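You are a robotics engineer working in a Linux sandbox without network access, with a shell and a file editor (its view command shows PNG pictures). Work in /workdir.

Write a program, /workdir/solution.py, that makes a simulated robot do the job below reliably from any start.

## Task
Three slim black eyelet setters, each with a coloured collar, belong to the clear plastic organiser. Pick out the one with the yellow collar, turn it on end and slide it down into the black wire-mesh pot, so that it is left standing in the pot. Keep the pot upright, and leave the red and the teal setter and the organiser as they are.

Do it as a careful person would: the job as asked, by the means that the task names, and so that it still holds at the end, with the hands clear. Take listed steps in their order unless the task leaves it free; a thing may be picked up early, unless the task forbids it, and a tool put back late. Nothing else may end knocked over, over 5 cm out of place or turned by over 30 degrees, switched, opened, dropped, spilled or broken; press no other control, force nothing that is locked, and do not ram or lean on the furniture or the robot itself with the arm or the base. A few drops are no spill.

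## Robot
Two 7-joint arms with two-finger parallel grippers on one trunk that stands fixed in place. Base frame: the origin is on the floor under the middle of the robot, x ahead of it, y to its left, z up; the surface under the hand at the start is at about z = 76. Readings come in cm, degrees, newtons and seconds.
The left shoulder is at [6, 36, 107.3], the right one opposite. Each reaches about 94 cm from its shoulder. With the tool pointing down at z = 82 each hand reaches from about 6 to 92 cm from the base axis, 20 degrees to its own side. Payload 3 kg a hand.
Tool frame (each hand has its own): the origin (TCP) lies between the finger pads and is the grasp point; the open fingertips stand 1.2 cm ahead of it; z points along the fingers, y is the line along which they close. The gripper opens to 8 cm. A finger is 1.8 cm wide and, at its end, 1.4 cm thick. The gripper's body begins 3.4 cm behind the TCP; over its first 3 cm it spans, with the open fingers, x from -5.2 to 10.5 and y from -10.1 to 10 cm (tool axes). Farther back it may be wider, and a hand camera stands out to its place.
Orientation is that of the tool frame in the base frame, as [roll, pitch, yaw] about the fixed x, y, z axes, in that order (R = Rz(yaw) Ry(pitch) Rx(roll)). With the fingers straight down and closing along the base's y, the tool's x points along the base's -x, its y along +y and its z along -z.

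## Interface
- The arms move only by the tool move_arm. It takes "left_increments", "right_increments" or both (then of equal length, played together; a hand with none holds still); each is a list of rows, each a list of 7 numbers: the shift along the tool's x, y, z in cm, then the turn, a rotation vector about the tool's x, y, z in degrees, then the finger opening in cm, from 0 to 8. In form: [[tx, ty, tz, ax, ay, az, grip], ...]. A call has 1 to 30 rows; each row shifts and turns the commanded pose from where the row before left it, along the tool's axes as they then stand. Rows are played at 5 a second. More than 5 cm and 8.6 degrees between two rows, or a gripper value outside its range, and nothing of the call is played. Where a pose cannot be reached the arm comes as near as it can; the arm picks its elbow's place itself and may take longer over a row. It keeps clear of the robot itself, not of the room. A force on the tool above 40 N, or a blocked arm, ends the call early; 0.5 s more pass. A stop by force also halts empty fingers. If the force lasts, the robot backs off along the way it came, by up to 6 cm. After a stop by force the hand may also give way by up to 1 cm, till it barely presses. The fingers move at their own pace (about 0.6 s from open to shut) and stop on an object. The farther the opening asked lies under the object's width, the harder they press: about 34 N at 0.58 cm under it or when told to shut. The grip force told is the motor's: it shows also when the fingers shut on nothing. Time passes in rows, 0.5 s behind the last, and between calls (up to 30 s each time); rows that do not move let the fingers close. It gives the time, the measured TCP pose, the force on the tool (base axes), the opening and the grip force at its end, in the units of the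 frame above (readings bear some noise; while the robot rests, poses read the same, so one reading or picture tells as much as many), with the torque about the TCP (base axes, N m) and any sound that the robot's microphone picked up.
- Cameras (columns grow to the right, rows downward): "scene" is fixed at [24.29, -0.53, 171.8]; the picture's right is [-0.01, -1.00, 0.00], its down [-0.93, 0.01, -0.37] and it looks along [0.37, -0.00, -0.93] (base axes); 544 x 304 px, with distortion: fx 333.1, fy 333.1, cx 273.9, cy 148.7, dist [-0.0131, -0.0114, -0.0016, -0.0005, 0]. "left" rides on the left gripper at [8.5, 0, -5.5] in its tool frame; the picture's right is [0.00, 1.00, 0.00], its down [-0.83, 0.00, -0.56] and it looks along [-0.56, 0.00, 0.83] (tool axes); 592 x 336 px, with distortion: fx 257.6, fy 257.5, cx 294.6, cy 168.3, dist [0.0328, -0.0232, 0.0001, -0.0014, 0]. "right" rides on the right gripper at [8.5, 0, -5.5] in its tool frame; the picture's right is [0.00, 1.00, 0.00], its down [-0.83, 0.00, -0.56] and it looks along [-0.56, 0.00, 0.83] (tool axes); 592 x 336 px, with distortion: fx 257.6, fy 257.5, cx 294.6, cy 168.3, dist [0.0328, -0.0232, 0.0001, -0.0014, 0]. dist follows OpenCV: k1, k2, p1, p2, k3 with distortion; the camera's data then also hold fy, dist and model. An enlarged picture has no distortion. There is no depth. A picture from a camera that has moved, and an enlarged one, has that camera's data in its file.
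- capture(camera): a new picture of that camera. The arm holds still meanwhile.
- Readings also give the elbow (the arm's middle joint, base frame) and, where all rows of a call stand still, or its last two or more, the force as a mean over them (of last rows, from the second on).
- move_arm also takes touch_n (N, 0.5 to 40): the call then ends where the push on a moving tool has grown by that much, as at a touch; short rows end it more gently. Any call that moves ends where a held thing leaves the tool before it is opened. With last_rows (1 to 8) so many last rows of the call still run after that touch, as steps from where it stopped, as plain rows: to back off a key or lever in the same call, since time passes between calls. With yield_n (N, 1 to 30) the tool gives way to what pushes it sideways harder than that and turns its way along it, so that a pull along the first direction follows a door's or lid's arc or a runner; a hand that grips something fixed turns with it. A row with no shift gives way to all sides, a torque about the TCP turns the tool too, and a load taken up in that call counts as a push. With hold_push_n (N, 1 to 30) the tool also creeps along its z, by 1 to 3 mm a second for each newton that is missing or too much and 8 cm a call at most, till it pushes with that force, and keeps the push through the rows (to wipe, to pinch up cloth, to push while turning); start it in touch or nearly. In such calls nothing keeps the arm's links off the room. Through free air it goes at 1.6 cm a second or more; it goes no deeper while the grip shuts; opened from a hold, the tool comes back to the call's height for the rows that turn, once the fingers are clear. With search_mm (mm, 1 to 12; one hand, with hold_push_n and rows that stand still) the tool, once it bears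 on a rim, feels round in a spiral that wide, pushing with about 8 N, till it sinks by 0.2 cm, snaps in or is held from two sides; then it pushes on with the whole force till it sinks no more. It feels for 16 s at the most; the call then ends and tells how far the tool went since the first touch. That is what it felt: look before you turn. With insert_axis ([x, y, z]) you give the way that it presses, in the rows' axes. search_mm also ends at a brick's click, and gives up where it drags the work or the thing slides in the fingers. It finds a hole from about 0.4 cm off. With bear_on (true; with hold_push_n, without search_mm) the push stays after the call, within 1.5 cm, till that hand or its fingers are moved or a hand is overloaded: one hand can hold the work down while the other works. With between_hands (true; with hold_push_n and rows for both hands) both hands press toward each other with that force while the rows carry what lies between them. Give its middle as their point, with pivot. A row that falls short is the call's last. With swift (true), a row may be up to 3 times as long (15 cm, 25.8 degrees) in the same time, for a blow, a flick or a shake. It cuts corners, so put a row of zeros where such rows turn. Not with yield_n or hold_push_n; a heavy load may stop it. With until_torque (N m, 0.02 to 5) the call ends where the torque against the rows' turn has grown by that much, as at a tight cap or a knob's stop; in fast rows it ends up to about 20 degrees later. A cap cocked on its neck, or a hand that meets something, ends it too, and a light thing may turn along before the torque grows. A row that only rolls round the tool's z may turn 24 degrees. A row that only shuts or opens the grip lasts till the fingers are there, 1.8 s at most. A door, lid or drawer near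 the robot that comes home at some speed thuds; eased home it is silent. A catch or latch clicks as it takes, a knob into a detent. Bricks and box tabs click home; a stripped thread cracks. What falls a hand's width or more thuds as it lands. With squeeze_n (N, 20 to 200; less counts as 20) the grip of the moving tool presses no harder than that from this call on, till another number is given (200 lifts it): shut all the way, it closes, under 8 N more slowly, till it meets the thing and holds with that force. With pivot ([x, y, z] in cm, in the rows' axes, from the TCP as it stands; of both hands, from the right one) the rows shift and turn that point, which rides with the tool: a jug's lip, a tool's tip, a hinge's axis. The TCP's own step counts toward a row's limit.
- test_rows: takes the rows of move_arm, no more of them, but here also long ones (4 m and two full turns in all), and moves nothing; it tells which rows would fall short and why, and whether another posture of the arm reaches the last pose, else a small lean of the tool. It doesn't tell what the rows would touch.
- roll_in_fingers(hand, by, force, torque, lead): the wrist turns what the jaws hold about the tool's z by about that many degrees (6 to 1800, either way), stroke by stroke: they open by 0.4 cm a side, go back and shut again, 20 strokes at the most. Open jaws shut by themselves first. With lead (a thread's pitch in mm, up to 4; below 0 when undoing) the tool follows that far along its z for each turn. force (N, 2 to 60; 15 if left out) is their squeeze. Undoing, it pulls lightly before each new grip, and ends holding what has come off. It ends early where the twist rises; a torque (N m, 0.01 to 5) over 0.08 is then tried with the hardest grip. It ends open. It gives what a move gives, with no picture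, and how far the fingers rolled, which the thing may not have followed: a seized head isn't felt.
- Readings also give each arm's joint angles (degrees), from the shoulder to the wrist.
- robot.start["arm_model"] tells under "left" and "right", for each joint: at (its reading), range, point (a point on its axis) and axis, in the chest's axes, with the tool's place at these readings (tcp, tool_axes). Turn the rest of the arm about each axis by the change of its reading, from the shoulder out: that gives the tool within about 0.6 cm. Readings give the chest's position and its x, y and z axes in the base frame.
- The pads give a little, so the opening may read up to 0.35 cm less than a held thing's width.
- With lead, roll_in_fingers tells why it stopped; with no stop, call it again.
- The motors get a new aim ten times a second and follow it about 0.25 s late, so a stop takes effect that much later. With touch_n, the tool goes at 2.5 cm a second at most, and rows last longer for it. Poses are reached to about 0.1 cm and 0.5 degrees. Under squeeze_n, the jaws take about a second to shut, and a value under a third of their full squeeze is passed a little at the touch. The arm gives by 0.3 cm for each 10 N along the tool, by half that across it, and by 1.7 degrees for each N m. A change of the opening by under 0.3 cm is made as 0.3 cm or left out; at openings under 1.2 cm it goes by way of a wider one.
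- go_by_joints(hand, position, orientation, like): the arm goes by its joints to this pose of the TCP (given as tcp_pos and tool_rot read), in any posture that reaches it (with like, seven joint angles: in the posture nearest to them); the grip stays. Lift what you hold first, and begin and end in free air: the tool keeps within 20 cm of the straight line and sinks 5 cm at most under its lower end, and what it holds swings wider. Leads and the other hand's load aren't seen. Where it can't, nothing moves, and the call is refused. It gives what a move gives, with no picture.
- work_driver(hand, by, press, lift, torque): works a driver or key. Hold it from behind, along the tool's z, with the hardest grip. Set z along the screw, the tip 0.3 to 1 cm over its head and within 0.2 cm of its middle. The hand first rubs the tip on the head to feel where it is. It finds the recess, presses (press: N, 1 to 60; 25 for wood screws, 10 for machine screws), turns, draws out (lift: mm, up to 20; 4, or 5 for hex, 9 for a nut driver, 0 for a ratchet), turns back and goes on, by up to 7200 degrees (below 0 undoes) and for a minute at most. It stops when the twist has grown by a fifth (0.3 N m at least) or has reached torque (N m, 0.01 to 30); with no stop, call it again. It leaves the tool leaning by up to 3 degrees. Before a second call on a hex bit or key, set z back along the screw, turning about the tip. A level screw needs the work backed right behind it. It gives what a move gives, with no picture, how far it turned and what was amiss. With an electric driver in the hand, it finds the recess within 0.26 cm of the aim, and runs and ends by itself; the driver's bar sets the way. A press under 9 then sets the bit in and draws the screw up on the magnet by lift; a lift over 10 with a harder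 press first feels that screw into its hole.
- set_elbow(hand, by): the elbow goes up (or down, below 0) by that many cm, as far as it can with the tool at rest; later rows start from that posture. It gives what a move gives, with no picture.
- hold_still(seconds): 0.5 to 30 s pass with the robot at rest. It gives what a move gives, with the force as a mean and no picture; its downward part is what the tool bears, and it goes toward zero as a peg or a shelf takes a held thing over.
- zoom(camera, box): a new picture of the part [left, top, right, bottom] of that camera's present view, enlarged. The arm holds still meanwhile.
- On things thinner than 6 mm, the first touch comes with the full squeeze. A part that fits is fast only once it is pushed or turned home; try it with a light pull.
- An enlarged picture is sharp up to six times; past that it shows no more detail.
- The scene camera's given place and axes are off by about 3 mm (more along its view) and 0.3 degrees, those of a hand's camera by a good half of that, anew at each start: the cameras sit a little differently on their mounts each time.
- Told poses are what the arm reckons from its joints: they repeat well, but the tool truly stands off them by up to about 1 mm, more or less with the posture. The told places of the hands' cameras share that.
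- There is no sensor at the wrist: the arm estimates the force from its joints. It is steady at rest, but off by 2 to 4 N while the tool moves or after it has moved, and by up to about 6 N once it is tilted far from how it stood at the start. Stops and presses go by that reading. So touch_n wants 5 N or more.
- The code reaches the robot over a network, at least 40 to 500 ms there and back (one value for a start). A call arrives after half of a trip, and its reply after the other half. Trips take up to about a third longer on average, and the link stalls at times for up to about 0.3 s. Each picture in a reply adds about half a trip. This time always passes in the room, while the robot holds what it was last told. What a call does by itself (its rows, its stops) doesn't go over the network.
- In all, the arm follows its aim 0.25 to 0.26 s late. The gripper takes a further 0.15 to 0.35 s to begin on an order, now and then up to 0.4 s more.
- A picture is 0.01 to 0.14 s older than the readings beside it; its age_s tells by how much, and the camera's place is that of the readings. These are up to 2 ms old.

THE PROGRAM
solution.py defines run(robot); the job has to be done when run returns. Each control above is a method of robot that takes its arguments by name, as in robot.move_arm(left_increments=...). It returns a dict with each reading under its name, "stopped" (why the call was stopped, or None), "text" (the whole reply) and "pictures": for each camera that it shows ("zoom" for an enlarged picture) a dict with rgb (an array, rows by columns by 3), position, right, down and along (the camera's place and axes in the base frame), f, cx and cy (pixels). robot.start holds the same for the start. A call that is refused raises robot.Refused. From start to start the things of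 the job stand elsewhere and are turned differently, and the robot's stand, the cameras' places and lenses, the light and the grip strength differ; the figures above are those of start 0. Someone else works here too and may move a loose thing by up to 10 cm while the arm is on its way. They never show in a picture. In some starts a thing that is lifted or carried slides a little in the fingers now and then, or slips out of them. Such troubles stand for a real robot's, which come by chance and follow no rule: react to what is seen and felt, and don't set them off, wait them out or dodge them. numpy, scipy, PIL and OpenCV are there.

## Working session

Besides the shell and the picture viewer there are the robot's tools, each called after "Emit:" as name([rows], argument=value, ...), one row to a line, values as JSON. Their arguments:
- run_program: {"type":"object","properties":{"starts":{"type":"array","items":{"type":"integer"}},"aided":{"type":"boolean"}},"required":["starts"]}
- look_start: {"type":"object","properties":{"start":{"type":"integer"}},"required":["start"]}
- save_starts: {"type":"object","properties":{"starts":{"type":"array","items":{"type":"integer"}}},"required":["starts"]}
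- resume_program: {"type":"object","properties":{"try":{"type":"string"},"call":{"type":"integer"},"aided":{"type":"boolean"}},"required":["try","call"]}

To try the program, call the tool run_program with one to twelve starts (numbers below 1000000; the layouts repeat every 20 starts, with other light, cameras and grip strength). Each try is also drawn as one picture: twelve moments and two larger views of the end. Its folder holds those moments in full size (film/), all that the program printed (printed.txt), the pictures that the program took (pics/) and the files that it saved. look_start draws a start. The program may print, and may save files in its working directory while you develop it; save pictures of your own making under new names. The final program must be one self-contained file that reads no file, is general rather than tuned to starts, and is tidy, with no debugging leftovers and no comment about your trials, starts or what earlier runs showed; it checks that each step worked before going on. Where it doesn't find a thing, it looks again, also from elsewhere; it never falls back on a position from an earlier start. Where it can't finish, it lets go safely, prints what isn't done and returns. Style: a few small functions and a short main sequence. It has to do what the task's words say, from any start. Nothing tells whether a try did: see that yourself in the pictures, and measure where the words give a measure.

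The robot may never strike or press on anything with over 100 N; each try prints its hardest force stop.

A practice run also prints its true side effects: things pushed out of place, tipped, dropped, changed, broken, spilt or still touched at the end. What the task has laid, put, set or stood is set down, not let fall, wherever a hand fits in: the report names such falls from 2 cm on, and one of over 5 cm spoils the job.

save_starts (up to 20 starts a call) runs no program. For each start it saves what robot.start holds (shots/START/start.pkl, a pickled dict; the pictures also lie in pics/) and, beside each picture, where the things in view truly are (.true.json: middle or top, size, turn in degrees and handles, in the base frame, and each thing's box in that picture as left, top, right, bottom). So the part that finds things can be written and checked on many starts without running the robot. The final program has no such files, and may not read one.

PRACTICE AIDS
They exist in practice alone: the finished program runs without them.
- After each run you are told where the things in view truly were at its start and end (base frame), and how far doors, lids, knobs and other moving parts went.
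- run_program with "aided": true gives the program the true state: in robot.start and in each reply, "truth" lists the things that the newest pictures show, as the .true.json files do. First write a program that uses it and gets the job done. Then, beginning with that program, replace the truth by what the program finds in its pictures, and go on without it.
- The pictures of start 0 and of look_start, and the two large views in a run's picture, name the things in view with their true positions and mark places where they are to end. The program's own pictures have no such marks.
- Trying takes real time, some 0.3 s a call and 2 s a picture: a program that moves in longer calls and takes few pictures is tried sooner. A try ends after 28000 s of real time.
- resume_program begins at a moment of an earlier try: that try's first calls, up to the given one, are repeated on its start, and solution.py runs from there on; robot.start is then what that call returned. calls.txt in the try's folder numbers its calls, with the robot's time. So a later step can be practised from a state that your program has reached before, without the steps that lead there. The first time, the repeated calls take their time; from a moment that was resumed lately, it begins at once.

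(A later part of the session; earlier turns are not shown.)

```bash
cd /workdir && cat lg.sh; ./lg.sh 023_start32 0 330 | cut -c1-260 | head -150
```

```text
#!/bin/sh
# lg.sh run from to [pattern to drop]
sed -E 's/ org .*(STOP|SOUND)/ \1/; s/ org .*//; s/, /,/g; s/eyelet|: the//g; s/,80.9\] [-0-9.]+\/0/]/; s/\.0([],/])/\1/g' runs/$1/log.txt | awk -v a=$2 -v b=$3 '{t=substr($0,1,5)+0; if(t>0)T=t; if(T>=a&&T<=b)print}' | grep -vE "${4:-zzzz}" | cut -c1-175
      plan []
  0.0 l look [61.6,30.2,107.2] w 7.99 yell[76.5,6.2,84] -90/57 tool[38.9,-10.2]
  1.8 l move [39.9,40,106] err 0.14 0.2 w 7.99 yell[76.5,6.2,84] -90/57 tool[38.9,-10.2]
  4.0 r move [35.4,-18,106.2] err 0.06 0.4 w 7.99 yell[76.5,6.2,84] -90/57 tool[38.9,-10.2]
  4.0 r look [35.4,-18,106.2] w 7.99 yell[76.5,6.2,84] -90/57 tool[38.9,-10.2]
  5.8 r move [35.4,-2,106.2] err 0.06 0.1 w 7.99 yell[76.5,6.2,84] -90/57 tool[38.9,-10.2]
  5.8 r look [35.4,-2,106.2] w 7.99 yell[76.5,6.2,84] -90/57 tool[38.9,-10.2]
      pot?  pot [39.1,-10.2] score 0.81 ERR 0.17
  8.5 r move [36.3,-6.2,98.8] err 0.10 0.5 w 7.99 yell[76.5,6.2,84] -90/57 tool[38.9,-10.2]
  8.5 r look [36.3,-6.2,98.8] w 7.99 yell[76.5,6.2,84] -90/57 tool[38.9,-10.2]
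  9.4 r move [36.3,-10.1,98.9] err 0.11 0.4 w 7.99 yell[76.5,6.2,84] -90/57 tool[38.9,-10.2]
  9.4 r look [36.3,-10.1,98.9] w 7.99 yell[76.5,6.2,84] -90/57 tool[38.9,-10.2]
 10.5 r move [36.3,-14.2,98.9] err 0.06 0.5 w 7.99 yell[76.5,6.2,84] -90/57 tool[38.9,-10.2]
 10.5 r look [36.3,-14.2,98.9] w 7.99 yell[76.5,6.2,84] -90/57 tool[38.9,-10.2]
      verify [] [] pot [39.1,-10.1] score 0.90 ERR 0.20
 11.7 r move [36.3,-14.2,100] err 0.06 0.1 w 7.99 yell[76.5,6.2,84] -90/57 tool[38.9,-10.2]
 13.7 r move [39.9,-40,106] err 0.14 0.4 w 7.99 yell[76.5,6.2,84] -90/57 tool[38.9,-10.2]
 15.9 l move [57.5,14.1,106.1] err 0.15 0.1 w 7.99 yell[76.5,6.2,84] -90/57 tool[38.9,-10.2]
 15.9 l look [57.5,14.1,106.1] w 7.99 yell[76.5,6.2,84] -90/57 tool[38.9,-10.2]
 17.6 l move [57.4,-2,106.3] err 0.08 0.1 w 7.99 yell[76.5,6.2,84] -90/57 tool[38.9,-10.2]
 17.6 l look [57.4,-2,106.3] w 7.99 yell[76.5,6.2,84] -90/57 tool[38.9,-10.2]
      setter?  mid [76.4,6.2,83.8] ax [0.81,0.02,0.58] score 0.42 ERR ax -0.17 lat 0.15
 22.3 l move [66.3,4.5,97.4] err 0.14 0.4 w 7.99 yell[76.5,6.2,84] -90/57 tool[38.9,-10.2]
 22.3 l look [66.3,4.5,97.4] w 7.99 yell[76.5,6.2,84] -90/57 tool[38.9,-10.2]
 24.8 l move [68.7,17.3,95.1] err 0.06 0.3 w 7.99 yell[76.5,6.2,84] -90/57 tool[38.9,-10.2]
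 24.8 l look [68.7,17.3,95.1] w 7.99 yell[76.5,6.2,84] -90/57 tool[38.9,-10.2]
 26.4 l move [72.5,12.5,99.1] err 0.11 0.4 w 7.99 yell[76.5,6.2,84] -90/57 tool[38.9,-10.2]
 26.4 l look [72.5,12.5,99.1] w 7.99 yell[76.5,6.2,84] -90/57 tool[38.9,-10.2]
      close [0.52,0.6,0.6] mid [76.4,6.3,83.8] ax [0.84,0.02,0.54] score 0.57 ERR ax -0.17 lat 0.19
      clear 84
      grasp [5,0,0,1]
 33.0 l move [72.7,6.2,95] err 0.07 0.3 w 2.38 yell[76.5,6.2,84] -90/57 tool[38.9,-10.2]
 33.9 l move [72.7,6.2,92] err 0.03 0.3 w 2.38 yell[76.5,6.2,84] -90/57 tool[38.9,-10.2]
 33.9 l look [72.7,6.2,92] w 2.38 yell[76.5,6.2,84] -90/57 tool[38.9,-10.2]
      inspect  mid [76.8,6.3,83.6] ax [0.83,0.01,0.56] score 0.70 ERR ax 0.06 lat 0.53
 36.5 l move [74.5,6.2,88.4] err 0.03 0.4 w 2.38 yell[76.5,6.2,84] -90/57 tool[38.9,-10.2]
 40.4 l move [76.2,6.3,84.7] err 0.09 0.2 w 2.38 yell[76.5,6.2,84] -90/57 tool[38.9,-10.2]
 43.1 l fingers [76.2,6.3,84.7] w 0.92 yell[76.5,6.3,84] -90/57 tool[38.9,-10.2]
 44.1 l move [76.2,6.4,89.8] err 0.09 0.1 w 0.0 yell[76.5,6.2,84] -88/57 tool[38.9,-10.2] STOP stopped in row 3 (left hand) held thing left the tool; the commanded pose is now
      TROUBLE the setter slipped out of the fingers
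 45.9 l move [76.2,6.4,100] err 0.07 0.1 w 0.0 yell[76.5,6.2,84] -88/57 tool[38.9,-10.2]
 49.0 l move [39.9,39.8,106] err 0.19 0.4 w 0.0 yell[76.5,6.2,84] -88/57 tool[38.9,-10.2]
 51.0 r move [23.5,-18.2,106.2] err 0.04 0.4 w 7.99 yell[76.5,6.2,84] -88/57 tool[38.9,-10.2]
 51.0 r look [23.5,-18.2,106.2] w 7.99 yell[76.5,6.2,84] -88/57 tool[38.9,-10.2]
 52.7 r move [23.4,-2.2,106.2] err 0.11 0.1 w 7.99 yell[76.5,6.2,84] -88/57 tool[38.9,-10.2]
 52.7 r look [23.4,-2.2,106.2] w 7.99 yell[76.5,6.2,84] -88/57 tool[38.9,-10.2]
      pot?  pot [38.7,-10.3] score 0.99 ERR 0.17
 55.5 r move [36,-6.3,98.9] err 0.08 0.5 w 7.99 yell[76.5,6.2,84] -88/57 tool[38.9,-10.2]
 55.5 r look [36,-6.3,98.9] w 7.99 yell[76.5,6.2,84] -88/57 tool[38.9,-10.2]
 56.4 r move [35.9,-10.2,99] err 0.09 0.4 w 7.99 yell[76.5,6.2,84] -88/57 tool[38.9,-10.2]
 56.4 r look [35.9,-10.2,99] w 7.99 yell[76.5,6.2,84] -88/57 tool[38.9,-10.2]
 57.5 r move [36,-14.2,98.8] err 0.07 0.3 w 7.99 yell[76.5,6.2,84] -88/57 tool[38.9,-10.2]
 57.5 r look [36,-14.2,98.8] w 7.99 yell[76.5,6.2,84] -88/57 tool[38.9,-10.2]
      verify [] [] pot [39.1,-10.1] score 0.90 ERR 0.20
 58.8 r move [36,-14.3,100.1] err 0.09 0.1 w 7.99 yell[76.5,6.2,84] -88/57 tool[38.9,-10.2]
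 60.7 r move [40.1,-40,106] err 0.14 0.4 w 7.99 yell[76.5,6.2,84] -88/57 tool[38.9,-10.2]
 63.7 l move [57.3,14,106.2] err 0.16 0.4 w 7.99 yell[76.5,6.2,84] -88/57 tool[38.9,-10.2]
 63.7 l look [57.3,14,106.2] w 7.99 yell[76.5,6.2,84] -88/57 tool[38.9,-10.2]
 66.1 l move [57.4,-2,106.1] err 0.10 0.2 w 7.99 yell[76.5,6.2,84] -88/57 tool[38.9,-10.2]
 66.1 l look [57.4,-2,106.1] w 7.99 yell[76.5,6.2,84] -88/57 tool[38.9,-10.2]
      setter?  mid [76.4,6.3,83.7] ax [0.85,0.04,0.53] score 0.43 ERR ax -0.23 lat 0.20
 70.5 l move [66.3,4.5,97.7] err 0.15 0.3 w 7.99 yell[76.5,6.2,84] -88/57 tool[38.9,-10.2]
 70.5 l look [66.3,4.5,97.7] w 7.99 yell[76.5,6.2,84] -88/57 tool[38.9,-10.2]
 72.8 l move [68.6,17.4,95] err 0.05 0.3 w 7.99 yell[76.5,6.2,84] -88/57 tool[38.9,-10.2]
 72.8 l look [68.6,17.4,95] w 7.99 yell[76.5,6.2,84] -88/57 tool[38.9,-10.2]
 74.3 l move [72.4,12.6,99] err 0.15 0.4 w 7.99 yell[76.5,6.2,84] -88/57 tool[38.9,-10.2]
 74.3 l look [72.4,12.6,99] w 7.99 yell[76.5,6.2,84] -88/57 tool[38.9,-10.2]
      close [0.5,0.62,0.59] mid [76.4,6.3,83.7] ax [0.85,0.04,0.53] score 0.57 ERR ax -0.19 lat 0.25
      clear 82
      grasp [5,0,0,1]
 81.6 l move [72.8,6,95] err 0.11 0.3 w 2.38 yell[76.5,6.2,84] -88/57 tool[38.9,-10.2]
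 82.5 l move [72.7,6.1,92] err 0.03 0.2 w 2.38 yell[76.5,6.2,84] -88/57 tool[38.9,-10.2]
 82.5 l look [72.7,6.1,92] w 2.38 yell[76.5,6.2,84] -88/57 tool[38.9,-10.2]
      inspect  mid [76.7,6.3,83.7] ax [0.83,0.04,0.55] score 0.68 ERR ax 0.02 lat 0.42
 85.1 l move [74.4,6.3,88.5] err 0.12 0.4 w 2.38 yell[76.5,6.2,84] -88/57 tool[38.9,-10.2]
 89.1 l move [76.2,6.3,84.7] err 0.02 0.3 w 2.38 yell[76.5,6.2,84] -88/57 tool[38.9,-10.2]
 91.2 l fingers [76.2,6.4,84.7] w 0.92 yell[76.5,6.4,84] -89/57 tool[38.9,-10.2]
 92.7 l move [76.2,6.4,89.8] err 0.03 0.0 w 0.0 yell[76.4,6.5,84] -72/57 tool[38.9,-10.2] STOP stopped in row 3 (left hand) held thing left the tool; the commanded pose is now
      TROUBLE the setter slipped out of the fingers
 93.3 l move [76.2,6.4,91.6] err 8.44 0.0 w 0.0 yell[76.4,6.5,84] -72/57 tool[38.9,-10.2] STOP stopped in row 2 (left hand) held thing left the tool; the commanded pose is now
 96.5 l move [39.9,40,105.8] err 0.18 0.4 w 0.0 yell[76.4,6.5,84] -72/57 tool[38.9,-10.2]
 98.5 r move [23.2,-18.3,106.2] err 0.06 0.3 w 7.99 yell[76.4,6.5,84] -72/57 tool[38.9,-10.2]
 98.5 r look [23.2,-18.3,106.2] w 7.99 yell[76.4,6.5,84] -72/57 tool[38.9,-10.2]
100.2 r move [23.1,-2.2,106.3] err 0.12 0.2 w 7.99 yell[76.4,6.5,84] -72/57 tool[38.9,-10.2]
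100.2 r look [23.1,-2.2,106.3] w 7.99 yell[76.4,6.5,84] -72/57 tool[38.9,-10.2]
      pot?  pot [38.8,-10.3] score 1.02 ERR 0.14
102.4 r move [36.1,-6.4,98.9] err 0.12 0.3 w 7.99 yell[76.4,6.5,84] -72/57 tool[38.9,-10.2]
102.4 r look [36.1,-6.4,98.9] w 7.99 yell[76.4,6.5,84] -72/57 tool[38.9,-10.2]
103.3 r move [36,-10.2,98.9] err 0.08 0.4 w 7.99 yell[76.4,6.5,84] -72/57 tool[38.9,-10.2]
103.3 r look [36,-10.2,98.9] w 7.99 yell[76.4,6.5,84] -72/57 tool[38.9,-10.2]
104.4 r move [36,-14.2,98.9] err 0.06 0.2 w 7.99 yell[76.4,6.5,84] -72/57 tool[38.9,-10.2]
104.4 r look [36,-14.2,98.9] w 7.99 yell[76.4,6.5,84] -72/57 tool[38.9,-10.2]
      verify [] [] pot [39.1,-10.1] score 0.89 ERR 0.20
105.5 r move [36,-14.3,99.9] err 0.11 0.1 w 7.99 yell[76.4,6.5,84] -72/57 tool[38.9,-10.2]
107.6 r move [40,-40.1,106.1] err 0.11 0.2 w 7.99 yell[76.4,6.5,84] -72/57 tool[38.9,-10.2]
109.8 l move [57.4,13.9,106.2] err 0.08 0.5 w 7.99 yell[76.4,6.5,84] -72/57 tool[38.9,-10.2]
109.8 l look [57.4,13.9,106.2] w 7.99 yell[76.4,6.5,84] -72/57 tool[38.9,-10.2]
111.2 l move [57.5,-2,106.3] err 0.09 0.2 w 7.99 yell[76.4,6.5,84] -72/57 tool[38.9,-10.2]
111.2 l look [57.5,-2,106.3] w 7.99 yell[76.4,6.5,84] -72/57 tool[38.9,-10.2]
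      setter?  mid [76.4,6.5,83.7] ax [0.84,0.02,0.54] score 0.44 ERR ax -0.15 lat 0.30
115.6 l move [66.3,4.9,97.4] err 0.07 0.2 w 7.99 yell[76.4,6.5,84] -72/57 tool[38.9,-10.2]
115.6 l look [66.3,4.9,97.4] w 7.99 yell[76.4,6.5,84] -72/57 tool[38.9,-10.2]
118.7 l move [68.5,17.4,95] err 0.18 0.4 w 7.99 yell[76.4,6.5,84] -72/57 tool[38.9,-10.2]
118.7 l look [68.5,17.4,95] w 7.99 yell[76.4,6.5,84] -72/57 tool[38.9,-10.2]
120.9 l move [72.5,12.8,99] err 0.12 0.1 w 7.99 yell[76.4,6.5,84] -72/57 tool[38.9,-10.2]
120.9 l look [72.5,12.8,99] w 7.99 yell[76.4,6.5,84] -72/57 tool[38.9,-10.2]
      close [0.52,0.61,0.58] mid [76.4,6.6,83.7] ax [0.85,0.01,0.52] score 0.57 ERR ax -0.13 lat 0.25
      clear 86
      grasp [4.2,0,0,1]
125.9 l move [72.1,6.5,95] err 0.06 0.2 w 2.41 yell[76.4,6.5,84] -72/57 tool[38.9,-10.2]
126.8 l move [72.1,6.5,91.5] err 0.07 0.2 w 2.41 yell[76.4,6.5,84] -72/57 tool[38.9,-10.2]
126.8 l look [72.1,6.5,91.5] w 2.41 yell[76.4,6.5,84] -72/57 tool[38.9,-10.2]
      inspect  mid [76.8,6.6,83.6] ax [0.84,0.02,0.55] score 0.67 ERR ax 0.14 lat 0.56
130.1 l move [73.8,6.4,88] err 0.10 0.2 w 2.41 yell[76.4,6.5,84] -72/57 tool[38.9,-10.2]
134.1 l move [75.6,6.6,84.4] err 0.11 0.2 w 2.41 yell[76.4,6.5,84] -72/57 tool[38.9,-10.2]
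136.0 l fingers [75.6,6.6,84.4] w 1.02 yell[76.4,6.7,83.9] -73/57 tool[38.9,-10.2]
137.4 l move [75.5,6.6,89.3] err 0.10 0.1 w 0.0 yell[76.3,6.9,83.9] -73/58 tool[38.9,-10.2] STOP stopped in row 3 (left hand) held thing left the tool; the commanded pose is n
      TROUBLE the setter slipped out of the fingers
139.2 l move [75.5,6.7,100] err 0.07 0.1 w 0.0 yell[76.3,6.9,83.9] -73/58 tool[38.9,-10.2]
142.3 l move [40,39.9,106] err 0.10 0.5 w 0.0 yell[76.3,6.9,83.9] -73/58 tool[38.9,-10.2]
144.3 r move [23.2,-18.3,106.2] err 0.06 0.5 w 7.99 yell[76.3,6.9,83.9] -73/58 tool[38.9,-10.2]
144.3 r look [23.2,-18.3,106.2] w 7.99 yell[76.3,6.9,83.9] -73/58 tool[38.9,-10.2]
146.0 r move [23,-2.2,106.3] err 0.22 0.2 w 7.99 yell[76.3,6.9,83.9] -73/58 tool[38.9,-10.2]
146.0 r look [23,-2.2,106.3] w 7.99 yell[76.3,6.9,83.9] -73/58 tool[38.9,-10.2]
      pot?  pot [38.8,-10.3] score 1.02 ERR 0.14
148.9 r move [36,-6.2,98.8] err 0.10 0.6 w 7.99 yell[76.3,6.9,83.9] -73/58 tool[38.9,-10.2]
148.9 r look [36,-6.2,98.8] w 7.99 yell[76.3,6.9,83.9] -73/58 tool[38.9,-10.2]
150.0 r move [36,-10.4,98.9] err 0.11 0.6 w 7.99 yell[76.3,6.9,83.9] -73/58 tool[38.9,-10.2]
150.0 r look [36,-10.4,98.9] w 7.99 yell[76.3,6.9,83.9] -73/58 tool[38.9,-10.2]
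150.8 r move [36.1,-14.2,99] err 0.17 0.3 w 7.99 yell[76.3,6.9,83.9] -73/58 tool[38.9,-10.2]
150.8 r look [36.1,-14.2,99] w 7.99 yell[76.3,6.9,83.9] -73/58 tool[38.9,-10.2]
      verify [] [] pot [39.1,-10.1] score 0.89 ERR 0.20
153.5 r move [40,-40,106] err 0.06 0.2 w 7.99 yell[76.3,6.9,83.9] -73/58 tool[38.9,-10.2]
155.6 l move [57.6,14,106.2] err 0.15 0.3 w 7.99 yell[76.3,6.9,83.9] -73/58 tool[38.9,-10.2]
155.6 l look [57.6,14,106.2] w 7.99 yell[76.3,6.9,83.9] -73/58 tool[38.9,-10.2]
157.3 l move [57.3,-2,106.2] err 0.10 0.4 w 7.99 yell[76.3,6.9,83.9] -73/58 tool[38.9,-10.2]
157.3 l look [57.3,-2,106.2] w 7.99 yell[76.3,6.9,83.9] -73/58 tool[38.9,-10.2]
      setter?  mid [76.4,7,83.6] ax [0.85,0.01,0.53] score 0.46 ERR ax -0.12 lat 0.30
161.4 l move [66.3,5.2,97.4] err 0.11 0.4 w 7.99 yell[76.3,6.9,83.9] -73/58 tool[38.9,-10.2]
161.4 l look [66.3,5.2,97.4] w 7.99 yell[76.3,6.9,83.9] -73/58 tool[38.9,-10.2]
164.3 l move [68.6,18,95] err 0.03 0.4 w 7.99 yell[76.3,6.9,83.9] -73/58 tool[38.9,-10.2]
164.3 l look [68.6,18,95] w 7.99 yell[76.3,6.9,83.9] -73/58 tool[38.9,-10.2]
165.8 l move [72.5,13.2,98.8] err 0.16 0.5 w 7.99 yell[76.3,6.9,83.9] -73/58 tool[38.9,-10.2]
165.8 l look [72.5,13.2,98.8] w 7.99 yell[76.3,6.9,83.9] -73/58 tool[38.9,-10.2]
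      close [0.57,0.61,0.59] mid [76.2,7,83.7] ax [0.86,0.01,0.51] score 0.59 ERR ax -0.13 lat 0.15
      clear 86
      grasp [7,0,0,1]
171.2 l move [74.4,7,95.1] err 0.16 0.2 w 2.38 yell[76.3,6.9,83.9] -73/58 tool[38.9,-10.2]
172.7 l move [74.5,7,93.1] err 0.06 0.4 w 2.38 yell[76.3,6.9,83.9] -73/58 tool[38.9,-10.2]
172.7 l look [74.5,7,93.1] w 2.38 yell[76.3,6.9,83.9] -73/58 tool[38.9,-10.2]
```

```bash
cd /workdir && ./lg.sh 023_start32 172 420 ' look |^ *[0-9.]+ r move|pot\?|verify' | cut -c1-200 | head -100; cat t15.py
```

```text
172.7 l move [74.5,7,93.1] err 0.06 0.4 w 2.38 yell[76.3,6.9,83.9] -73/58 tool[38.9,-10.2]
      inspect  mid [76.4,7,83.8] ax [0.86,0.01,0.51] score 0.61 ERR ax -0.03 lat 0.17
175.3 l move [76,7,89.5] err 0.13 0.1 w 2.38 yell[76.3,6.9,83.9] -73/58 tool[38.9,-10.2]
179.2 l move [77.9,7,85.8] err 0.12 0.1 w 2.38 yell[76.3,6.9,83.9] -73/58 tool[38.9,-10.2]
181.2 l fingers [77.9,7,85.8] w 0.89 yell[76.3,7.1,83.9] -73/58 tool[38.9,-10.2]
182.4 l move [77.9,7.1,90.7] err 0.10 0.1 w 0.0 yell[77.2,7.2,84.1] -75/56 tool[38.9,-10.2] STOP stopped in row 3 (left hand) held thing left the tool; the commanded pose is n
      TROUBLE the setter slipped out of the fingers
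184.0 l move [77.9,7.2,100] err 0.07 0.1 w 0.0 yell[77.2,7.2,84.1] -75/56 tool[38.9,-10.2]
187.2 l move [40,39.9,106.1] err 0.15 0.4 w 0.0 yell[77.2,7.2,84.1] -75/56 tool[38.9,-10.2]
201.8 l move [57.5,14,106.1] err 0.12 0.1 w 7.99 yell[77.2,7.2,84.1] -75/56 tool[38.9,-10.2]
203.7 l move [57.4,-2,106.2] err 0.05 0.2 w 7.99 yell[77.2,7.2,84.1] -75/56 tool[38.9,-10.2]
      setter?  mid [77,7.3,84] ax [0.83,0.05,0.55] score 0.43 ERR ax -0.21 lat 0.07
209.1 l move [66.8,5.4,97.7] err 0.14 0.2 w 7.99 yell[77.2,7.2,84.1] -75/56 tool[38.9,-10.2]
211.3 l move [69.1,18.2,95] err 0.11 0.3 w 7.99 yell[77.2,7.2,84.1] -75/56 tool[38.9,-10.2]
212.8 l move [72.9,13.7,99.2] err 0.26 0.5 w 7.99 yell[77.2,7.2,84.1] -75/56 tool[38.9,-10.2]
      close [0.54,0.62,0.39] mid [77.2,7.3,83.8] ax [0.83,0.05,0.55] score 0.52 ERR ax -0.16 lat 0.22
      clear 77
      grasp [5,0.3,0,1]
218.6 l move [75.6,7,95] err 0.18 0.4 w 2.41 yell[77.2,7.2,84.1] -75/56 tool[38.9,-10.2]
219.3 l move [75.5,7.2,92.8] err 0.10 0.2 w 2.41 yell[77.2,7.2,84.1] -75/56 tool[38.9,-10.2]
      inspect  mid [77.5,7.3,83.4] ax [0.78,0.05,0.63] score 0.66 ERR ax -0.20 lat 0.79
222.0 l move [76.2,7.3,88.8] err 0.05 0.3 w 2.41 yell[77.2,7.2,84.1] -75/56 tool[38.9,-10.2]
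226.2 l move [76.8,7.3,84.9] err 0.09 0.2 w 2.41 yell[77.1,7.1,84.1] -71/56 tool[38.9,-10.2] STOP stopped in row 16 (left hand) force on the tool changed by as much as was ask
228.0 l fingers [76.9,7.4,84.9] w 0.0 yell[78.9,7.6,79.8] -83/100 tool[38.9,-10.2]
229.3 l fingers [76.9,7.4,84.9] w 2.41 yell[78.9,7.6,79.8] -83/100 tool[38.9,-10.2]
230.7 l move [75.6,7.2,92.7] err 0.09 0.1 w 2.41 yell[78.9,7.6,79.8] -83/100 tool[38.9,-10.2]
231.7 l move [75.6,7.2,95] err 0.05 0.0 w 2.41 yell[78.9,7.6,79.8] -83/100 tool[38.9,-10.2]
      grasp [5,0,0,-1]
237.7 l move [73.4,7.1,95] err 0.05 0.3 w 2.41 yell[78.9,7.6,79.8] -83/100 tool[38.9,-10.2]
238.5 l move [73.3,7,92.2] err 0.17 0.6 w 2.41 yell[78.9,7.6,79.8] -83/100 tool[38.9,-10.2]
      inspect  mid [78.6,7.1,81.4] ax [0.86,0.09,0.5] score 0.53 ERR ax 0.52 lat 1.62
241.1 l move [75.1,7,88.3] err 0.16 0.6 w 2.41 yell[78.9,7.6,79.8] -83/100 tool[38.9,-10.2]
244.9 l move [77,7,84.9] err 0.09 0.5 w 2.41 yell[78.9,7.6,79.8] -83/100 tool[38.9,-10.2]
246.8 l fingers [77,7,84.9] w 0.0 yell[78.9,7.6,79.8] -83/100 tool[38.9,-10.2]
248.2 l fingers [77,7,84.9] w 2.41 yell[78.9,7.6,79.8] -83/100 tool[38.9,-10.2]
249.6 l move [73.4,7.1,91.9] err 0.17 0.1 w 2.41 yell[78.9,7.6,79.8] -83/100 tool[38.9,-10.2]
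250.5 l move [73.4,7,95.1] err 0.13 0.1 w 2.41 yell[78.9,7.6,79.8] -83/100 tool[38.9,-10.2]
      grasp [11.1,0,0,1]
256.6 l move [78.3,7.3,95.5] err 0.19 0.2 w 2.41 yell[78.9,7.6,79.8] -83/100 tool[38.9,-10.2]
257.4 l move [78.5,7.4,95.4] err 0.08 0.1 w 2.41 yell[78.9,7.6,79.8] -83/100 tool[38.9,-10.2]
      inspect  mid [78,7.7,82.8] ax [0.88,0.12,0.47] score 0.16 ERR ax 0.61 lat 3.07
259.9 l move [80.2,8.2,91.7] err 0.09 0.1 w 2.41 yell[78.9,7.6,79.8] -83/100 tool[38.9,-10.2]
263.6 l move [82,8.2,88.2] err 0.08 0.1 w 2.41 yell[78.9,7.6,79.8] -83/100 tool[38.9,-10.2]
265.6 l fingers [82,8.3,88.1] w 0.0 yell[78.9,7.6,79.8] -83/100 tool[38.9,-10.2]
266.8 l fingers [82,8.3,88.1] w 2.41 yell[78.9,7.6,79.8] -83/100 tool[38.9,-10.2]
268.4 l move [78.4,7.4,95.4] err 0.04 0.1 w 2.41 yell[78.9,7.6,79.8] -83/100 tool[38.9,-10.2]
      grasp [4.2,0,0,1]
269.5 l move [72.7,6.9,95] err 0.09 0.2 w 2.41 yell[78.9,7.6,79.8] -83/100 tool[38.9,-10.2]
270.5 l move [72.7,7,91.6] err 0.06 0.7 w 2.41 yell[78.9,7.6,79.8] -83/100 tool[38.9,-10.2]
      inspect  mid [79.2,7.6,79.8] ax [0.99,0.09,-0.05] score 0.40 ERR ax 0.31 lat 0.06
273.1 l move [74.4,7.3,88] err 0.04 0.4 w 2.41 yell[78.9,7.6,79.8] -83/100 tool[38.9,-10.2]
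277.0 l move [76.2,7.4,84.4] err 0.08 0.5 w 2.41 yell[78.9,7.6,79.8] -83/100 tool[38.9,-10.2]
278.9 l fingers [76.2,7.4,84.3] w 0.0 yell[78.9,7.6,79.8] -83/100 tool[38.9,-10.2]
280.2 l fingers [76.2,7.4,84.3] w 2.41 yell[78.9,7.6,79.8] -83/100 tool[38.9,-10.2]
281.9 l move [72.7,7,91.6] err 0.02 0.4 w 2.41 yell[78.9,7.6,79.8] -83/100 tool[38.9,-10.2]
282.9 l move [72.7,7,95] err 0.06 0.1 w 2.41 yell[78.9,7.6,79.8] -83/100 tool[38.9,-10.2]
      grasp [1.5,0.3,0,1]
284.1 l move [72.7,7,95] err 0.03 0.0 w 2.41 yell[78.9,7.6,79.8] -83/100 tool[38.9,-10.2]
285.1 l move [72.6,6.9,90.9] err 0.09 0.2 w 2.41 yell[78.9,7.6,79.8] -83/100 tool[38.9,-10.2]
      inspect  mid [78,7.8,82.2] ax [0.74,0.18,0.64] score 0.30 ERR ax 0.90 lat 2.46
287.6 l move [73.3,7.1,86.9] err 0.06 0.1 w 2.41 yell[78.9,7.6,79.8] -83/100 tool[38.9,-10.2]
291.6 l move [74,7.1,82.8] err 0.19 0.1 w 2.41 yell[78.9,7.6,79.8] -83/100 tool[38.9,-10.2]
293.3 l fingers [74,7.1,82.8] w 0.0 yell[78.9,7.6,79.8] -83/100 tool[38.9,-10.2]
294.7 l fingers [74,7.1,82.8] w 2.41 yell[78.9,7.6,79.8] -83/100 tool[38.9,-10.2]
296.3 l move [72.7,7,90.8] err 0.05 0.1 w 2.41 yell[78.9,7.6,79.8] -83/100 tool[38.9,-10.2]
297.4 l move [72.7,7,95] err 0.05 0.0 w 2.41 yell[78.9,7.6,79.8] -83/100 tool[38.9,-10.2]
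      grasp [1.5,0,0,-1]
303.4 l move [70.4,6.8,95] err 0.02 0.2 w 2.41 yell[78.9,7.6,79.8] -83/100 tool[38.9,-10.2]
304.4 l move [70.4,6.8,90.2] err 0.07 0.2 w 2.41 yell[78.9,7.6,79.8] -83/100 tool[38.9,-10.2]
      inspect  mid [77.9,7,82.8] ax [0.62,0.07,0.79] score 0.50 ERR ax 1.71 lat 2.72
306.9 l move [72.3,6.6,86.5] err 0.06 0.1 w 2.41 yell[78.9,7.6,79.8] -83/100 tool[38.9,-10.2]
310.6 l move [74,6.7,83] err 0.05 0.1 w 2.41 yell[78.9,7.6,79.8] -83/100 tool[38.9,-10.2]
312.4 l fingers [74,6.7,82.8] w 0.0 yell[78.9,7.6,79.8] -83/100 tool[38.9,-10.2]
313.8 l fingers [74,6.7,82.8] w 2.41 yell[78.9,7.6,79.8] -83/100 tool[38.9,-10.2]
315.3 l move [70.5,6.8,90.1] err 0.11 0.2 w 2.41 yell[78.9,7.6,79.8] -83/100 tool[38.9,-10.2]
316.5 l move [70.5,6.9,95.1] err 0.09 0.1 w 2.41 yell[78.9,7.6,79.8] -83/100 tool[38.9,-10.2]
      TROUBLE the fingers could not get at the setter
317.8 l move [70.5,6.9,100] err 0.02 0.1 w 2.41 yell[78.9,7.6,79.8] -83/100 tool[38.9,-10.2]
323.6 l move [40,40,106] err 0.04 0.2 w 2.41 yell[78.9,7.6,79.8] -83/100 tool[38.9,-10.2]
336.6 l move [57.4,13.8,106.4] err 0.27 0.2 w 7.99 yell[78.9,7.6,79.8] -83/100 tool[38.9,-10.2]
338.3 l move [57.5,-1.9,106.1] err 0.18 0.2 w 7.99 yell[78.9,7.6,79.8] -83/100 tool[38.9,-10.2]
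      setter?  mid [79.1,7.8,79.4] ax [0.97,0.13,-0.19] score 0.38 ERR ax 0.30 lat 0.42
341.4 l move [68.3,6,95] err 0.11 0.5 w 7.99 yell[78.9,7.6,79.8] -83/100 tool[38.9,-10.2]
343.8 l move [70.5,18.8,95] err 0.12 0.3 w 7.99 yell[78.9,7.6,79.8] -83/100 tool[38.9,-10.2]
345.3 l move [74.2,14,95] err 0.05 0.4 w 7.99 yell[78.9,7.6,79.8] -83/100 tool[38.9,-10.2]
      close [0.38,0.56,0.55] mid [78.9,7.7,79.5] ax [0.97,0.12,-0.19] score 0.50 ERR ax 0.07 lat 0.30
      clear 0
      TROUBLE the fingers could not get at the setter
349.1 l move [74.2,14,100] err 0.04 0.2 w 7.99 yell[78.9,7.6,79.8] -83/100 tool[38.9,-10.2]
351.9 l move [40.2,40.1,105.9] err 0.24 0.5 w 7.99 yell[78.9,7.6,79.8] -83/100 tool[38.9,-10.2]
365.6 l move [57.4,13.9,106.3] err 0.14 0.3 w 7.99 yell[78.9,7.6,79.8] -83/100 tool[38.9,-10.2]
367.1 l move [57.6,-1.9,106.2] err 0.19 0.1 w 7.99 yell[78.9,7.6,79.8] -83/100 tool[38.9,-10.2]
      setter?  mid [79,7.6,79.4] ax [0.97,0.13,-0.19] score 0.36 ERR ax 0.15 lat 0.35
371.7 l move [68.1,5.9,95] err 0.09 0.3 w 7.99 yell[78.9,7.6,79.8] -83/100 tool[38.9,-10.2]
374.0 l move [70.5,18.5,95.1] err 0.17 0.5 w 7.99 yell[78.9,7.6,79.8] -83/100 tool[38.9,-10.2]
375.4 l move [74.2,14,94.9] err 0.13 0.5 w 7.99 yell[78.9,7.6,79.8] -83/100 tool[38.9,-10.2]
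      close [0.35,0.56,0.59] mid [78.9,7.7,79.5] ax [0.97,0.12,-0.2] score 0.50 ERR ax 0.10 lat 0.30
      clear 0
      TROUBLE the fingers could not get at the setter
380.7 l move [74.2,14,99.9] err 0.12 0.2 w 7.99 yell[78.9,7.6,79.8] -83/100 tool[38.9,-10.2]
import glob,re,sys,numpy as np
ax=np.array([np.cos(np.radians(33)),0,np.sin(np.radians(33))]); n=np.array([-ax[2],0,ax[0]])
out=[]
for d in sorted(glob.glob('runs/0*_start*')):
    if int(d[5:8])<int(sys.argv[1]): continue
    try: L=open(d+'/log.txt').read().splitlines()
    except: continue
    V=lambda s:np.array(eval(s))
    T=None;close=insp=g=None;o0=None
    for i,l in enumerate(L):
        m=re.search(r'yell(\[.*?\])',l)
        if m and T is None: T=V(m[1])
        m=re.search(r'org (\[.*?\])',l)
        if m and o0 is None: o0=V(m[1])
        if l.strip().startswith('close'): close=V(re.search(r'mid (\[.*?\])',l)[1]) if 'mid' in l else None
        if l.strip().startswith('grasp'): g=l.split('grasp')[1].replace(' ','')
        if l.strip().startswith('inspect'): insp=V(re.search(r'mid (\[.*?\])',l)[1])
        if ' fingers ' in l and insp is not None:
            tcp=V(re.search(r'fingers (\[.*?\])',l)[1]); o=re.search(r'org (\[.*?\])',l)
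            out.append((d[5:],g,(close-T)@-n,(insp-T)@-n,(insp-T)@ax,(insp-T)[1],(tcp-T)@n,'STOP' in L[i-1],(V(o[1])-o0)[0] if o else 9));break
seen=set()
for r in sorted(out,key=lambda r:r[6]):
    k=r[0].split('start')[1]
    if k in seen: continue
    seen.add(k)
    print('%-12s %-22s close %+.2f insp %+.2f ax %+.2f y %+.2f tcp_above %.2f %s org %+.1f'%r)
A=np.array([r[2:7] for r in out]);print(A.mean(0).round(2),A.std(0).round(2))
```

```bash
cd /workdir && python t15.py 23; grep -E "fingers|STOP" runs/023_start32/log.txt | head -14 | cut -c1-330; echo; grep -E "fingers|STOP|grasp" runs/023_start21/log.txt | cut -c1-250 | head -60
```

```text
023_start32  [5.0,0.0,0.0,1.0]      close +0.11 insp +0.50 ax +0.03 y +0.10 tcp_above 0.75 False org +0.0
023_start16  [5.0,0.0,0.0,1.0]      close +0.17 insp +0.36 ax +0.00 y -0.10 tcp_above 0.78 False org +0.0
023_start5   [5.0,0.0,0.0,1.0]      close +0.17 insp +0.78 ax +0.09 y +0.00 tcp_above 0.83 False org +0.0
023_start0   [5.0,0.0,0.0,1.0]      close +0.14 insp +0.41 ax +0.09 y -0.20 tcp_above 0.86 False org +0.0
023_start21  [5.0,0.0,0.0,1.0]      close +0.08 insp +0.47 ax +0.17 y -0.10 tcp_above 0.86 False org +0.0
023_start2   [5.0,0.0,0.0,1.0]      close +0.06 insp +0.72 ax +0.01 y -0.10 tcp_above 0.89 False org +0.0
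023_start31  [5.0,0.0,0.0,1.0]      close +0.11 insp +0.44 ax +0.31 y +0.00 tcp_above 0.98 False org +0.0
023_start3   [5.0,0.0,0.0,1.0]      close -0.14 insp +0.52 ax +0.26 y -0.10 tcp_above 1.11 False org +0.0
[ 0.09  0.53  0.12 -0.06  0.88] [0.09 0.14 0.11 0.09 0.11]
 43.1 l fingers [76.2, 6.3, 84.7] w 0.92 yell[76.5, 6.3, 84.0] -90.0/57 tool[38.9, -10.2, 80.9] -95.0/0 org [65.1, 10.0]-90.0
 44.1 l move [76.2, 6.4, 89.8] err 0.09 0.1 w 0.0 yell[76.5, 6.2, 84.0] -88.0/57 tool[38.9, -10.2, 80.9] -95.0/0 org [65.0, 10.0]-90.0 STOP stopped in row 3 (left hand): the held thing left the tool; the commanded pose is now the measured one
      TROUBLE the setter slipped out of the fingers
 91.2 l fingers [76.2, 6.4, 84.7] w 0.92 yell[76.5, 6.4, 84.0] -89.0/57 tool[38.9, -10.2, 80.9] -95.0/0 org [65.0, 10.0]-90.0
 92.7 l move [76.2, 6.4, 89.8] err 0.03 0.0 w 0.0 yell[76.4, 6.5, 84.0] -72.0/57 tool[38.9, -10.2, 80.9] -95.0/0 STOP stopped in row 3 (left hand): the held thing left the tool; the commanded pose is now the measured one
      TROUBLE the setter slipped out of the fingers
 93.3 l move [76.2, 6.4, 91.6] err 8.44 0.0 w 0.0 yell[76.4, 6.5, 84.0] -72.0/57 tool[38.9, -10.2, 80.9] -95.0/0 STOP stopped in row 2 (left hand): the held thing left the tool; the commanded pose is now the measured one
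136.0 l fingers [75.6, 6.6, 84.4] w 1.02 yell[76.4, 6.7, 83.9] -73.0/57 tool[38.9, -10.2, 80.9] -95.0/0 org [65.0, 10.0]-90.0
137.4 l move [75.5, 6.6, 89.3] err 0.10 0.1 w 0.0 yell[76.3, 6.9, 83.9] -73.0/58 tool[38.9, -10.2, 80.9] -95.0/0 STOP stopped in row 3 (left hand): the held thing left the tool; the commanded pose is now the measured one
      TROUBLE the setter slipped out of the fingers
181.2 l fingers [77.9, 7.0, 85.8] w 0.89 yell[76.3, 7.1, 83.9] -73.0/58 tool[38.9, -10.2, 80.9] -95.0/0 org [64.9, 10.0]-91.0
182.4 l move [77.9, 7.1, 90.7] err 0.10 0.1 w 0.0 yell[77.2, 7.2, 84.1] -75.0/56 tool[38.9, -10.2, 80.9] -95.0/0 STOP stopped in row 3 (left hand): the held thing left the tool; the commanded pose is now the measured one
      TROUBLE the setter slipped out of the fingers
226.2 l move [76.8, 7.3, 84.9] err 0.09 0.2 w 2.41 yell[77.1, 7.1, 84.1] -71.0/56 tool[38.9, -10.2, 80.9] -95.0/0 STOP stopped in row 16 (left hand): the force on the tool changed by as much as was asked; the commanded pose now lies on the row's line, as far along as t

      grasp [5.0, 0.0, 0.0, 1.0]
 51.5 l fingers [86.3, 1.1, 84.9] w 0.92 yell[86.5, 1.2, 84.0] -90.0/57 tool[54.0, -27.4, 80.9] -34.0/0 org [75.1, 5.0]-90.0
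 58.6 l move [50.0, 5.4, 96.0] err 0.04 2.7 w 0.0 yell[51.5, 4.2, 76.7] 177.0/90 tool[54.0, -27.4, 80.9] -34.0/0 org [75.0, 5.0]-90.0 STOP stopped in row 7 (left hand): the held thing left the tool; the commanded pose is now the measured one
      TROUBLE the setter slipped out of the fingers
      grasp [5.0, 0.0, 0.0, 1.0]
109.9 l fingers [51.4, 3.8, 77.3] w 0.92 yell[51.5, 4.2, 76.7] 177.0/90 tool[54.0, -27.4, 80.9] -34.0/0 org [75.0, 5.0]-90.0
111.4 l move [51.4, 3.8, 82.4] err 0.05 0.1 w 0.0 yell[51.1, 4.7, 76.7] 179.0/90 tool[54.0, -27.4, 80.9] -34.0/0 org [75.0, 5.0]-90.0 STOP stopped in row 3 (left hand): the held thing left the tool; the commanded pose is now the measured one
      TROUBLE the setter slipped out of the fingers
      grasp [5.0, 0.0, 0.0, 1.0]
160.0 l move [51.1, 4.2, 78.5] err 1.15 0.1 w 2.41 yell[52.6, 9.5, 76.7] 173.0/90 tool[54.0, -27.4, 80.9] -34.0/0 org [75.0, 5.0]-90.0 STOP stopped in row 13 (left hand): the force on the tool changed by as much as was asked; the commanded pose now l
161.8 l fingers [51.0, 4.1, 78.6] w 0.0 yell[51.2, 9.6, 76.7] 175.0/90 tool[54.0, -27.4, 80.9] -34.0/0 org [75.0, 5.0]-90.0
163.4 l fingers [51.0, 4.3, 78.6] w 2.41 yell[50.6, 9.7, 76.7] -4.0/90 tool[54.0, -27.4, 80.9] -34.0/0 org [75.0, 5.0]-90.0
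      grasp [4.2, 0.0, -0.3, 1.0]
177.2 l move [50.9, 4.9, 78.0] err 0.49 0.1 w 2.41 yell[50.6, 9.7, 76.7] -4.0/90 tool[54.0, -27.4, 80.9] -34.0/0 org [75.0, 5.0]-90.0 STOP stopped in row 17 (left hand): the force on the tool changed by as much as was asked; the commanded pose now li
179.3 l fingers [50.9, 4.9, 78.0] w 1.22 yell[50.8, 9.7, 76.7] -4.0/90 tool[54.0, -27.4, 80.9] -34.0/0 org [75.0, 5.0]-90.0
196.1 r fingers [49.8, 1.2, 98.4] w 0.0 yell[50.3, 8.1, 90.9] -36.0/45 tool[54.0, -27.4, 80.9] -34.0/0 org [75.0, 5.0]-90.0
197.6 r fingers [49.8, 1.2, 98.4] w 4.42 yell[50.3, 8.1, 90.9] -36.0/45 tool[54.0, -27.4, 80.9] -34.0/0 org [75.0, 5.0]-90.0
208.1 l move [50.1, 4.3, 78.1] err 2.26 0.2 w 1.16 yell[50.3, 9.0, 76.7] -2.0/90 tool[54.0, -27.4, 80.9] -34.0/0 org [75.0, 5.0]-90.0 STOP stopped in row 9 (left hand): the force on the tool changed by as much as was asked; the commanded pose now lie
209.7 l fingers [50.1, 4.3, 78.1] w 2.96 yell[50.5, 9.0, 76.7] -2.0/90 tool[54.0, -27.4, 80.9] -34.0/0 org [75.0, 5.0]-90.0
      grasp [5.0, 0.0, 0.0, 1.0]
306.0 l fingers [50.4, 8.6, 77.4] w 0.92 yell[50.4, 9.0, 76.7] -3.0/90 tool[54.0, -27.4, 80.9] -34.0/0 org [75.0, 5.0]-90.0
309.0 l move [50.3, 8.6, 90.2] err 4.79 0.1 w 0.0 yell[50.9, 10.2, 76.7] -8.0/90 tool[54.0, -27.4, 80.9] -34.0/0 org [75.0, 5.0]-90.0 STOP stopped in row 5 (left hand): the held thing left the tool; the commanded pose is now the measured one
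      TROUBLE the setter slipped out of the fingers
      grasp [5.0, 0.0, 0.0, 1.0]
356.6 l fingers [50.7, 9.9, 77.4] w 0.92 yell[50.8, 10.3, 76.7] -9.0/90 tool[54.0, -27.4, 80.9] -34.0/0 org [75.0, 5.0]-90.0
357.9 l move [50.8, 10.0, 82.3] err 0.08 0.1 w 0.0 yell[50.8, 10.2, 76.7] -8.0/90 tool[54.0, -27.4, 80.9] -34.0/0 org [75.0, 5.0]-90.0 STOP stopped in row 3 (left hand): the held thing left the tool; the commanded pose is now the measured one
      TROUBLE the setter slipped out of the fingers
      grasp [4.2, 0.0, 0.0, 1.0]
445.4 l fingers [50.6, 10.5, 77.4] w 0.92 yell[50.6, 10.2, 76.7] -9.0/90 tool[54.0, -27.4, 80.9] -34.0/0 org [75.0, 5.0]-90.0
462.4 r fingers [49.8, -0.2, 99.6] w 1.29 yell[50.0, 5.0, 94.9] -50.0/48 tool[54.0, -27.4, 80.9] -34.0/0 org [75.0, 5.0]-90.0
463.9 l fingers [50.0, 5.7, 95.2] w 4.01 yell[50.0, 5.0, 94.9] -50.0/48 tool[54.0, -27.4, 80.9] -34.0/0 org [75.0, 5.0]-90.0
484.9 r move [55.8, -27.4, 88.2] err 2.73 0.3 w 1.29 yell[55.4, -27.5, 81.1] -60.0/5 tool[54.0, -27.4, 80.9] -34.0/0 STOP stopped in row 9 (right hand): the force on the tool changed by as much as was asked; the commanded pose now lies on the row's l
486.5 r fingers [55.8, -27.4, 88.2] w 2.58 yell[56.0, -27.4, 81.0] -60.0/12 tool[54.0, -27.4, 80.9] -34.0/0
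```

```bash
cd /workdir && ls runs | grep -E "start32|start21$" ; for d in runs/*_start32; do echo $d; grep -E "fingers|held thing|grasp" $d/log.txt | cut -c1-140 | head -24; done
```

```text
013_start21
014_start32
023_start21
023_start32
runs/014_start32
      grasp [5.0, 0.0, 0.0, 0.0, 1.0]
 41.8 l fingers [76.5, 6.3, 84.6] w 0.89 yell[76.5, 6.3, 84.0] -90.0/57 tool[38.9, -10.2, 80.9] -95.0/0 org [65.0, 10.0]-90.0
 48.2 l move [41.9, 14.9, 95.9] err 0.17 5.8 w 0.0 yell[43.5, 18.0, 76.7] -179.0/90 tool[38.9, -10.2, 80.9] -95.0/0 org [65.0, 10.0]-90.0 ST
      TROUBLE the setter slipped out of the fingers
      grasp [5.0, 0.0, 0.0, 0.0, 1.0]
117.1 l fingers [43.8, 17.7, 77.4] w 0.0 yell[38.0, 10.0, 76.7] 32.0/90 tool[38.9, -10.2, 80.9] -95.0/0 org [65.0, 10.0]-90.0
118.7 l fingers [43.8, 17.7, 77.4] w 2.61 yell[38.0, 10.0, 76.7] 32.0/90 tool[38.9, -10.2, 80.9] -95.0/0 org [65.0, 10.0]-90.0
      grasp [1.5, 0.0, 0.0, 0.0, 1.0]
      grasp [1.5, 0.0, 0.0, 0.0, 1.0]
196.3 l fingers [36.3, 12.8, 77.3] w 1.29 yell[38.0, 10.0, 76.7] 31.0/90 tool[38.9, -10.2, 80.9] -95.0/0 org [65.0, 10.0]-90.0
201.2 l move [40.4, 16.2, 93.7] err 2.04 14.3 w 0.0 yell[39.7, 11.8, 76.7] 15.0/90 tool[38.9, -10.2, 80.9] -95.0/0 org [65.0, 10.0]-90.0 STO
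      TROUBLE the setter slipped out of the fingers
      grasp [5.0, 0.0, 0.0, 0.0, 1.0]
266.6 l fingers [39.8, 11.5, 77.4] w 0.92 yell[39.7, 11.9, 76.7] 11.0/90 tool[38.9, -10.2, 80.9] -95.0/0 org [65.0, 10.0]-90.0
267.7 l move [39.8, 11.6, 82.3] err 0.10 0.0 w 0.0 yell[39.7, 12.7, 76.7] 12.0/90 tool[38.9, -10.2, 80.9] -95.0/0 org [65.0, 10.0]-90.0 STOP
      TROUBLE the setter slipped out of the fingers
      grasp [5.0, 0.0, 0.0, 0.0, 1.0]
335.5 l fingers [39.8, 12.3, 77.4] w 0.92 yell[39.7, 12.7, 76.7] 10.0/90 tool[38.9, -10.2, 80.9] -95.0/0 org [65.0, 10.0]-90.0
336.9 l move [39.9, 12.4, 82.3] err 0.10 0.0 w 0.0 yell[40.3, 13.3, 76.7] 102.0/90 tool[38.9, -10.2, 80.9] -95.0/0 org [65.0, 10.0]-90.0 STO
      TROUBLE the setter slipped out of the fingers
      grasp [5.0, 0.0, 0.0, 0.0, 1.0]
408.9 l fingers [40.6, 13.0, 77.4] w 0.92 yell[40.5, 13.3, 76.7] -173.0/90 tool[38.9, -10.2, 80.9] -95.0/0 org [65.0, 10.0]-90.0
423.2 r fingers [42.3, 10.5, 99.6] w 1.32 yell[42.1, 14.9, 95.0] -90.0/44 tool[38.9, -10.2, 80.9] -95.0/0 org [65.0, 10.0]-90.0
424.6 l fingers [42.1, 15.1, 95.8] w 4.03 yell[42.1, 14.9, 95.0] -90.0/44 tool[38.9, -10.2, 80.9] -95.0/0 org [65.0, 10.0]-90.0
runs/023_start32
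      grasp [5.0, 0.0, 0.0, 1.0]
 43.1 l fingers [76.2, 6.3, 84.7] w 0.92 yell[76.5, 6.3, 84.0] -90.0/57 tool[38.9, -10.2, 80.9] -95.0/0 org [65.1, 10.0]-90.0
 44.1 l move [76.2, 6.4, 89.8] err 0.09 0.1 w 0.0 yell[76.5, 6.2, 84.0] -88.0/57 tool[38.9, -10.2, 80.9] -95.0/0 org [65.0, 10.0]-90.0 STOP 
      TROUBLE the setter slipped out of the fingers
      grasp [5.0, 0.0, 0.0, 1.0]
 91.2 l fingers [76.2, 6.4, 84.7] w 0.92 yell[76.5, 6.4, 84.0] -89.0/57 tool[38.9, -10.2, 80.9] -95.0/0 org [65.0, 10.0]-90.0
 92.7 l move [76.2, 6.4, 89.8] err 0.03 0.0 w 0.0 yell[76.4, 6.5, 84.0] -72.0/57 tool[38.9, -10.2, 80.9] -95.0/0 STOP stopped in row 3 (left
      TROUBLE the setter slipped out of the fingers
 93.3 l move [76.2, 6.4, 91.6] err 8.44 0.0 w 0.0 yell[76.4, 6.5, 84.0] -72.0/57 tool[38.9, -10.2, 80.9] -95.0/0 STOP stopped in row 2 (left
      grasp [4.2, 0.0, 0.0, 1.0]
136.0 l fingers [75.6, 6.6, 84.4] w 1.02 yell[76.4, 6.7, 83.9] -73.0/57 tool[38.9, -10.2, 80.9] -95.0/0 org [65.0, 10.0]-90.0
137.4 l move [75.5, 6.6, 89.3] err 0.10 0.1 w 0.0 yell[76.3, 6.9, 83.9] -73.0/58 tool[38.9, -10.2, 80.9] -95.0/0 STOP stopped in row 3 (left
      TROUBLE the setter slipped out of the fingers
      grasp [7.0, 0.0, 0.0, 1.0]
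181.2 l fingers [77.9, 7.0, 85.8] w 0.89 yell[76.3, 7.1, 83.9] -73.0/58 tool[38.9, -10.2, 80.9] -95.0/0 org [64.9, 10.0]-91.0
182.4 l move [77.9, 7.1, 90.7] err 0.10 0.1 w 0.0 yell[77.2, 7.2, 84.1] -75.0/56 tool[38.9, -10.2, 80.9] -95.0/0 STOP stopped in row 3 (left
      TROUBLE the setter slipped out of the fingers
      grasp [5.0, 0.3, 0.0, 1.0]
228.0 l fingers [76.9, 7.4, 84.9] w 0.0 yell[78.9, 7.6, 79.8] -83.0/100 tool[38.9, -10.2, 80.9] -95.0/0
229.3 l fingers [76.9, 7.4, 84.9] w 2.41 yell[78.9, 7.6, 79.8] -83.0/100 tool[38.9, -10.2, 80.9] -95.0/0
      grasp [5.0, 0.0, 0.0, -1.0]
246.8 l fingers [77.0, 7.0, 84.9] w 0.0 yell[78.9, 7.6, 79.8] -83.0/100 tool[38.9, -10.2, 80.9] -95.0/0 org [63.3, 10.4]-94.0
248.2 l fingers [77.0, 7.0, 84.9] w 2.41 yell[78.9, 7.6, 79.8] -83.0/100 tool[38.9, -10.2, 80.9] -95.0/0 org [63.3, 10.4]-94.0
      grasp [11.1, 0.0, 0.0, 1.0]
```

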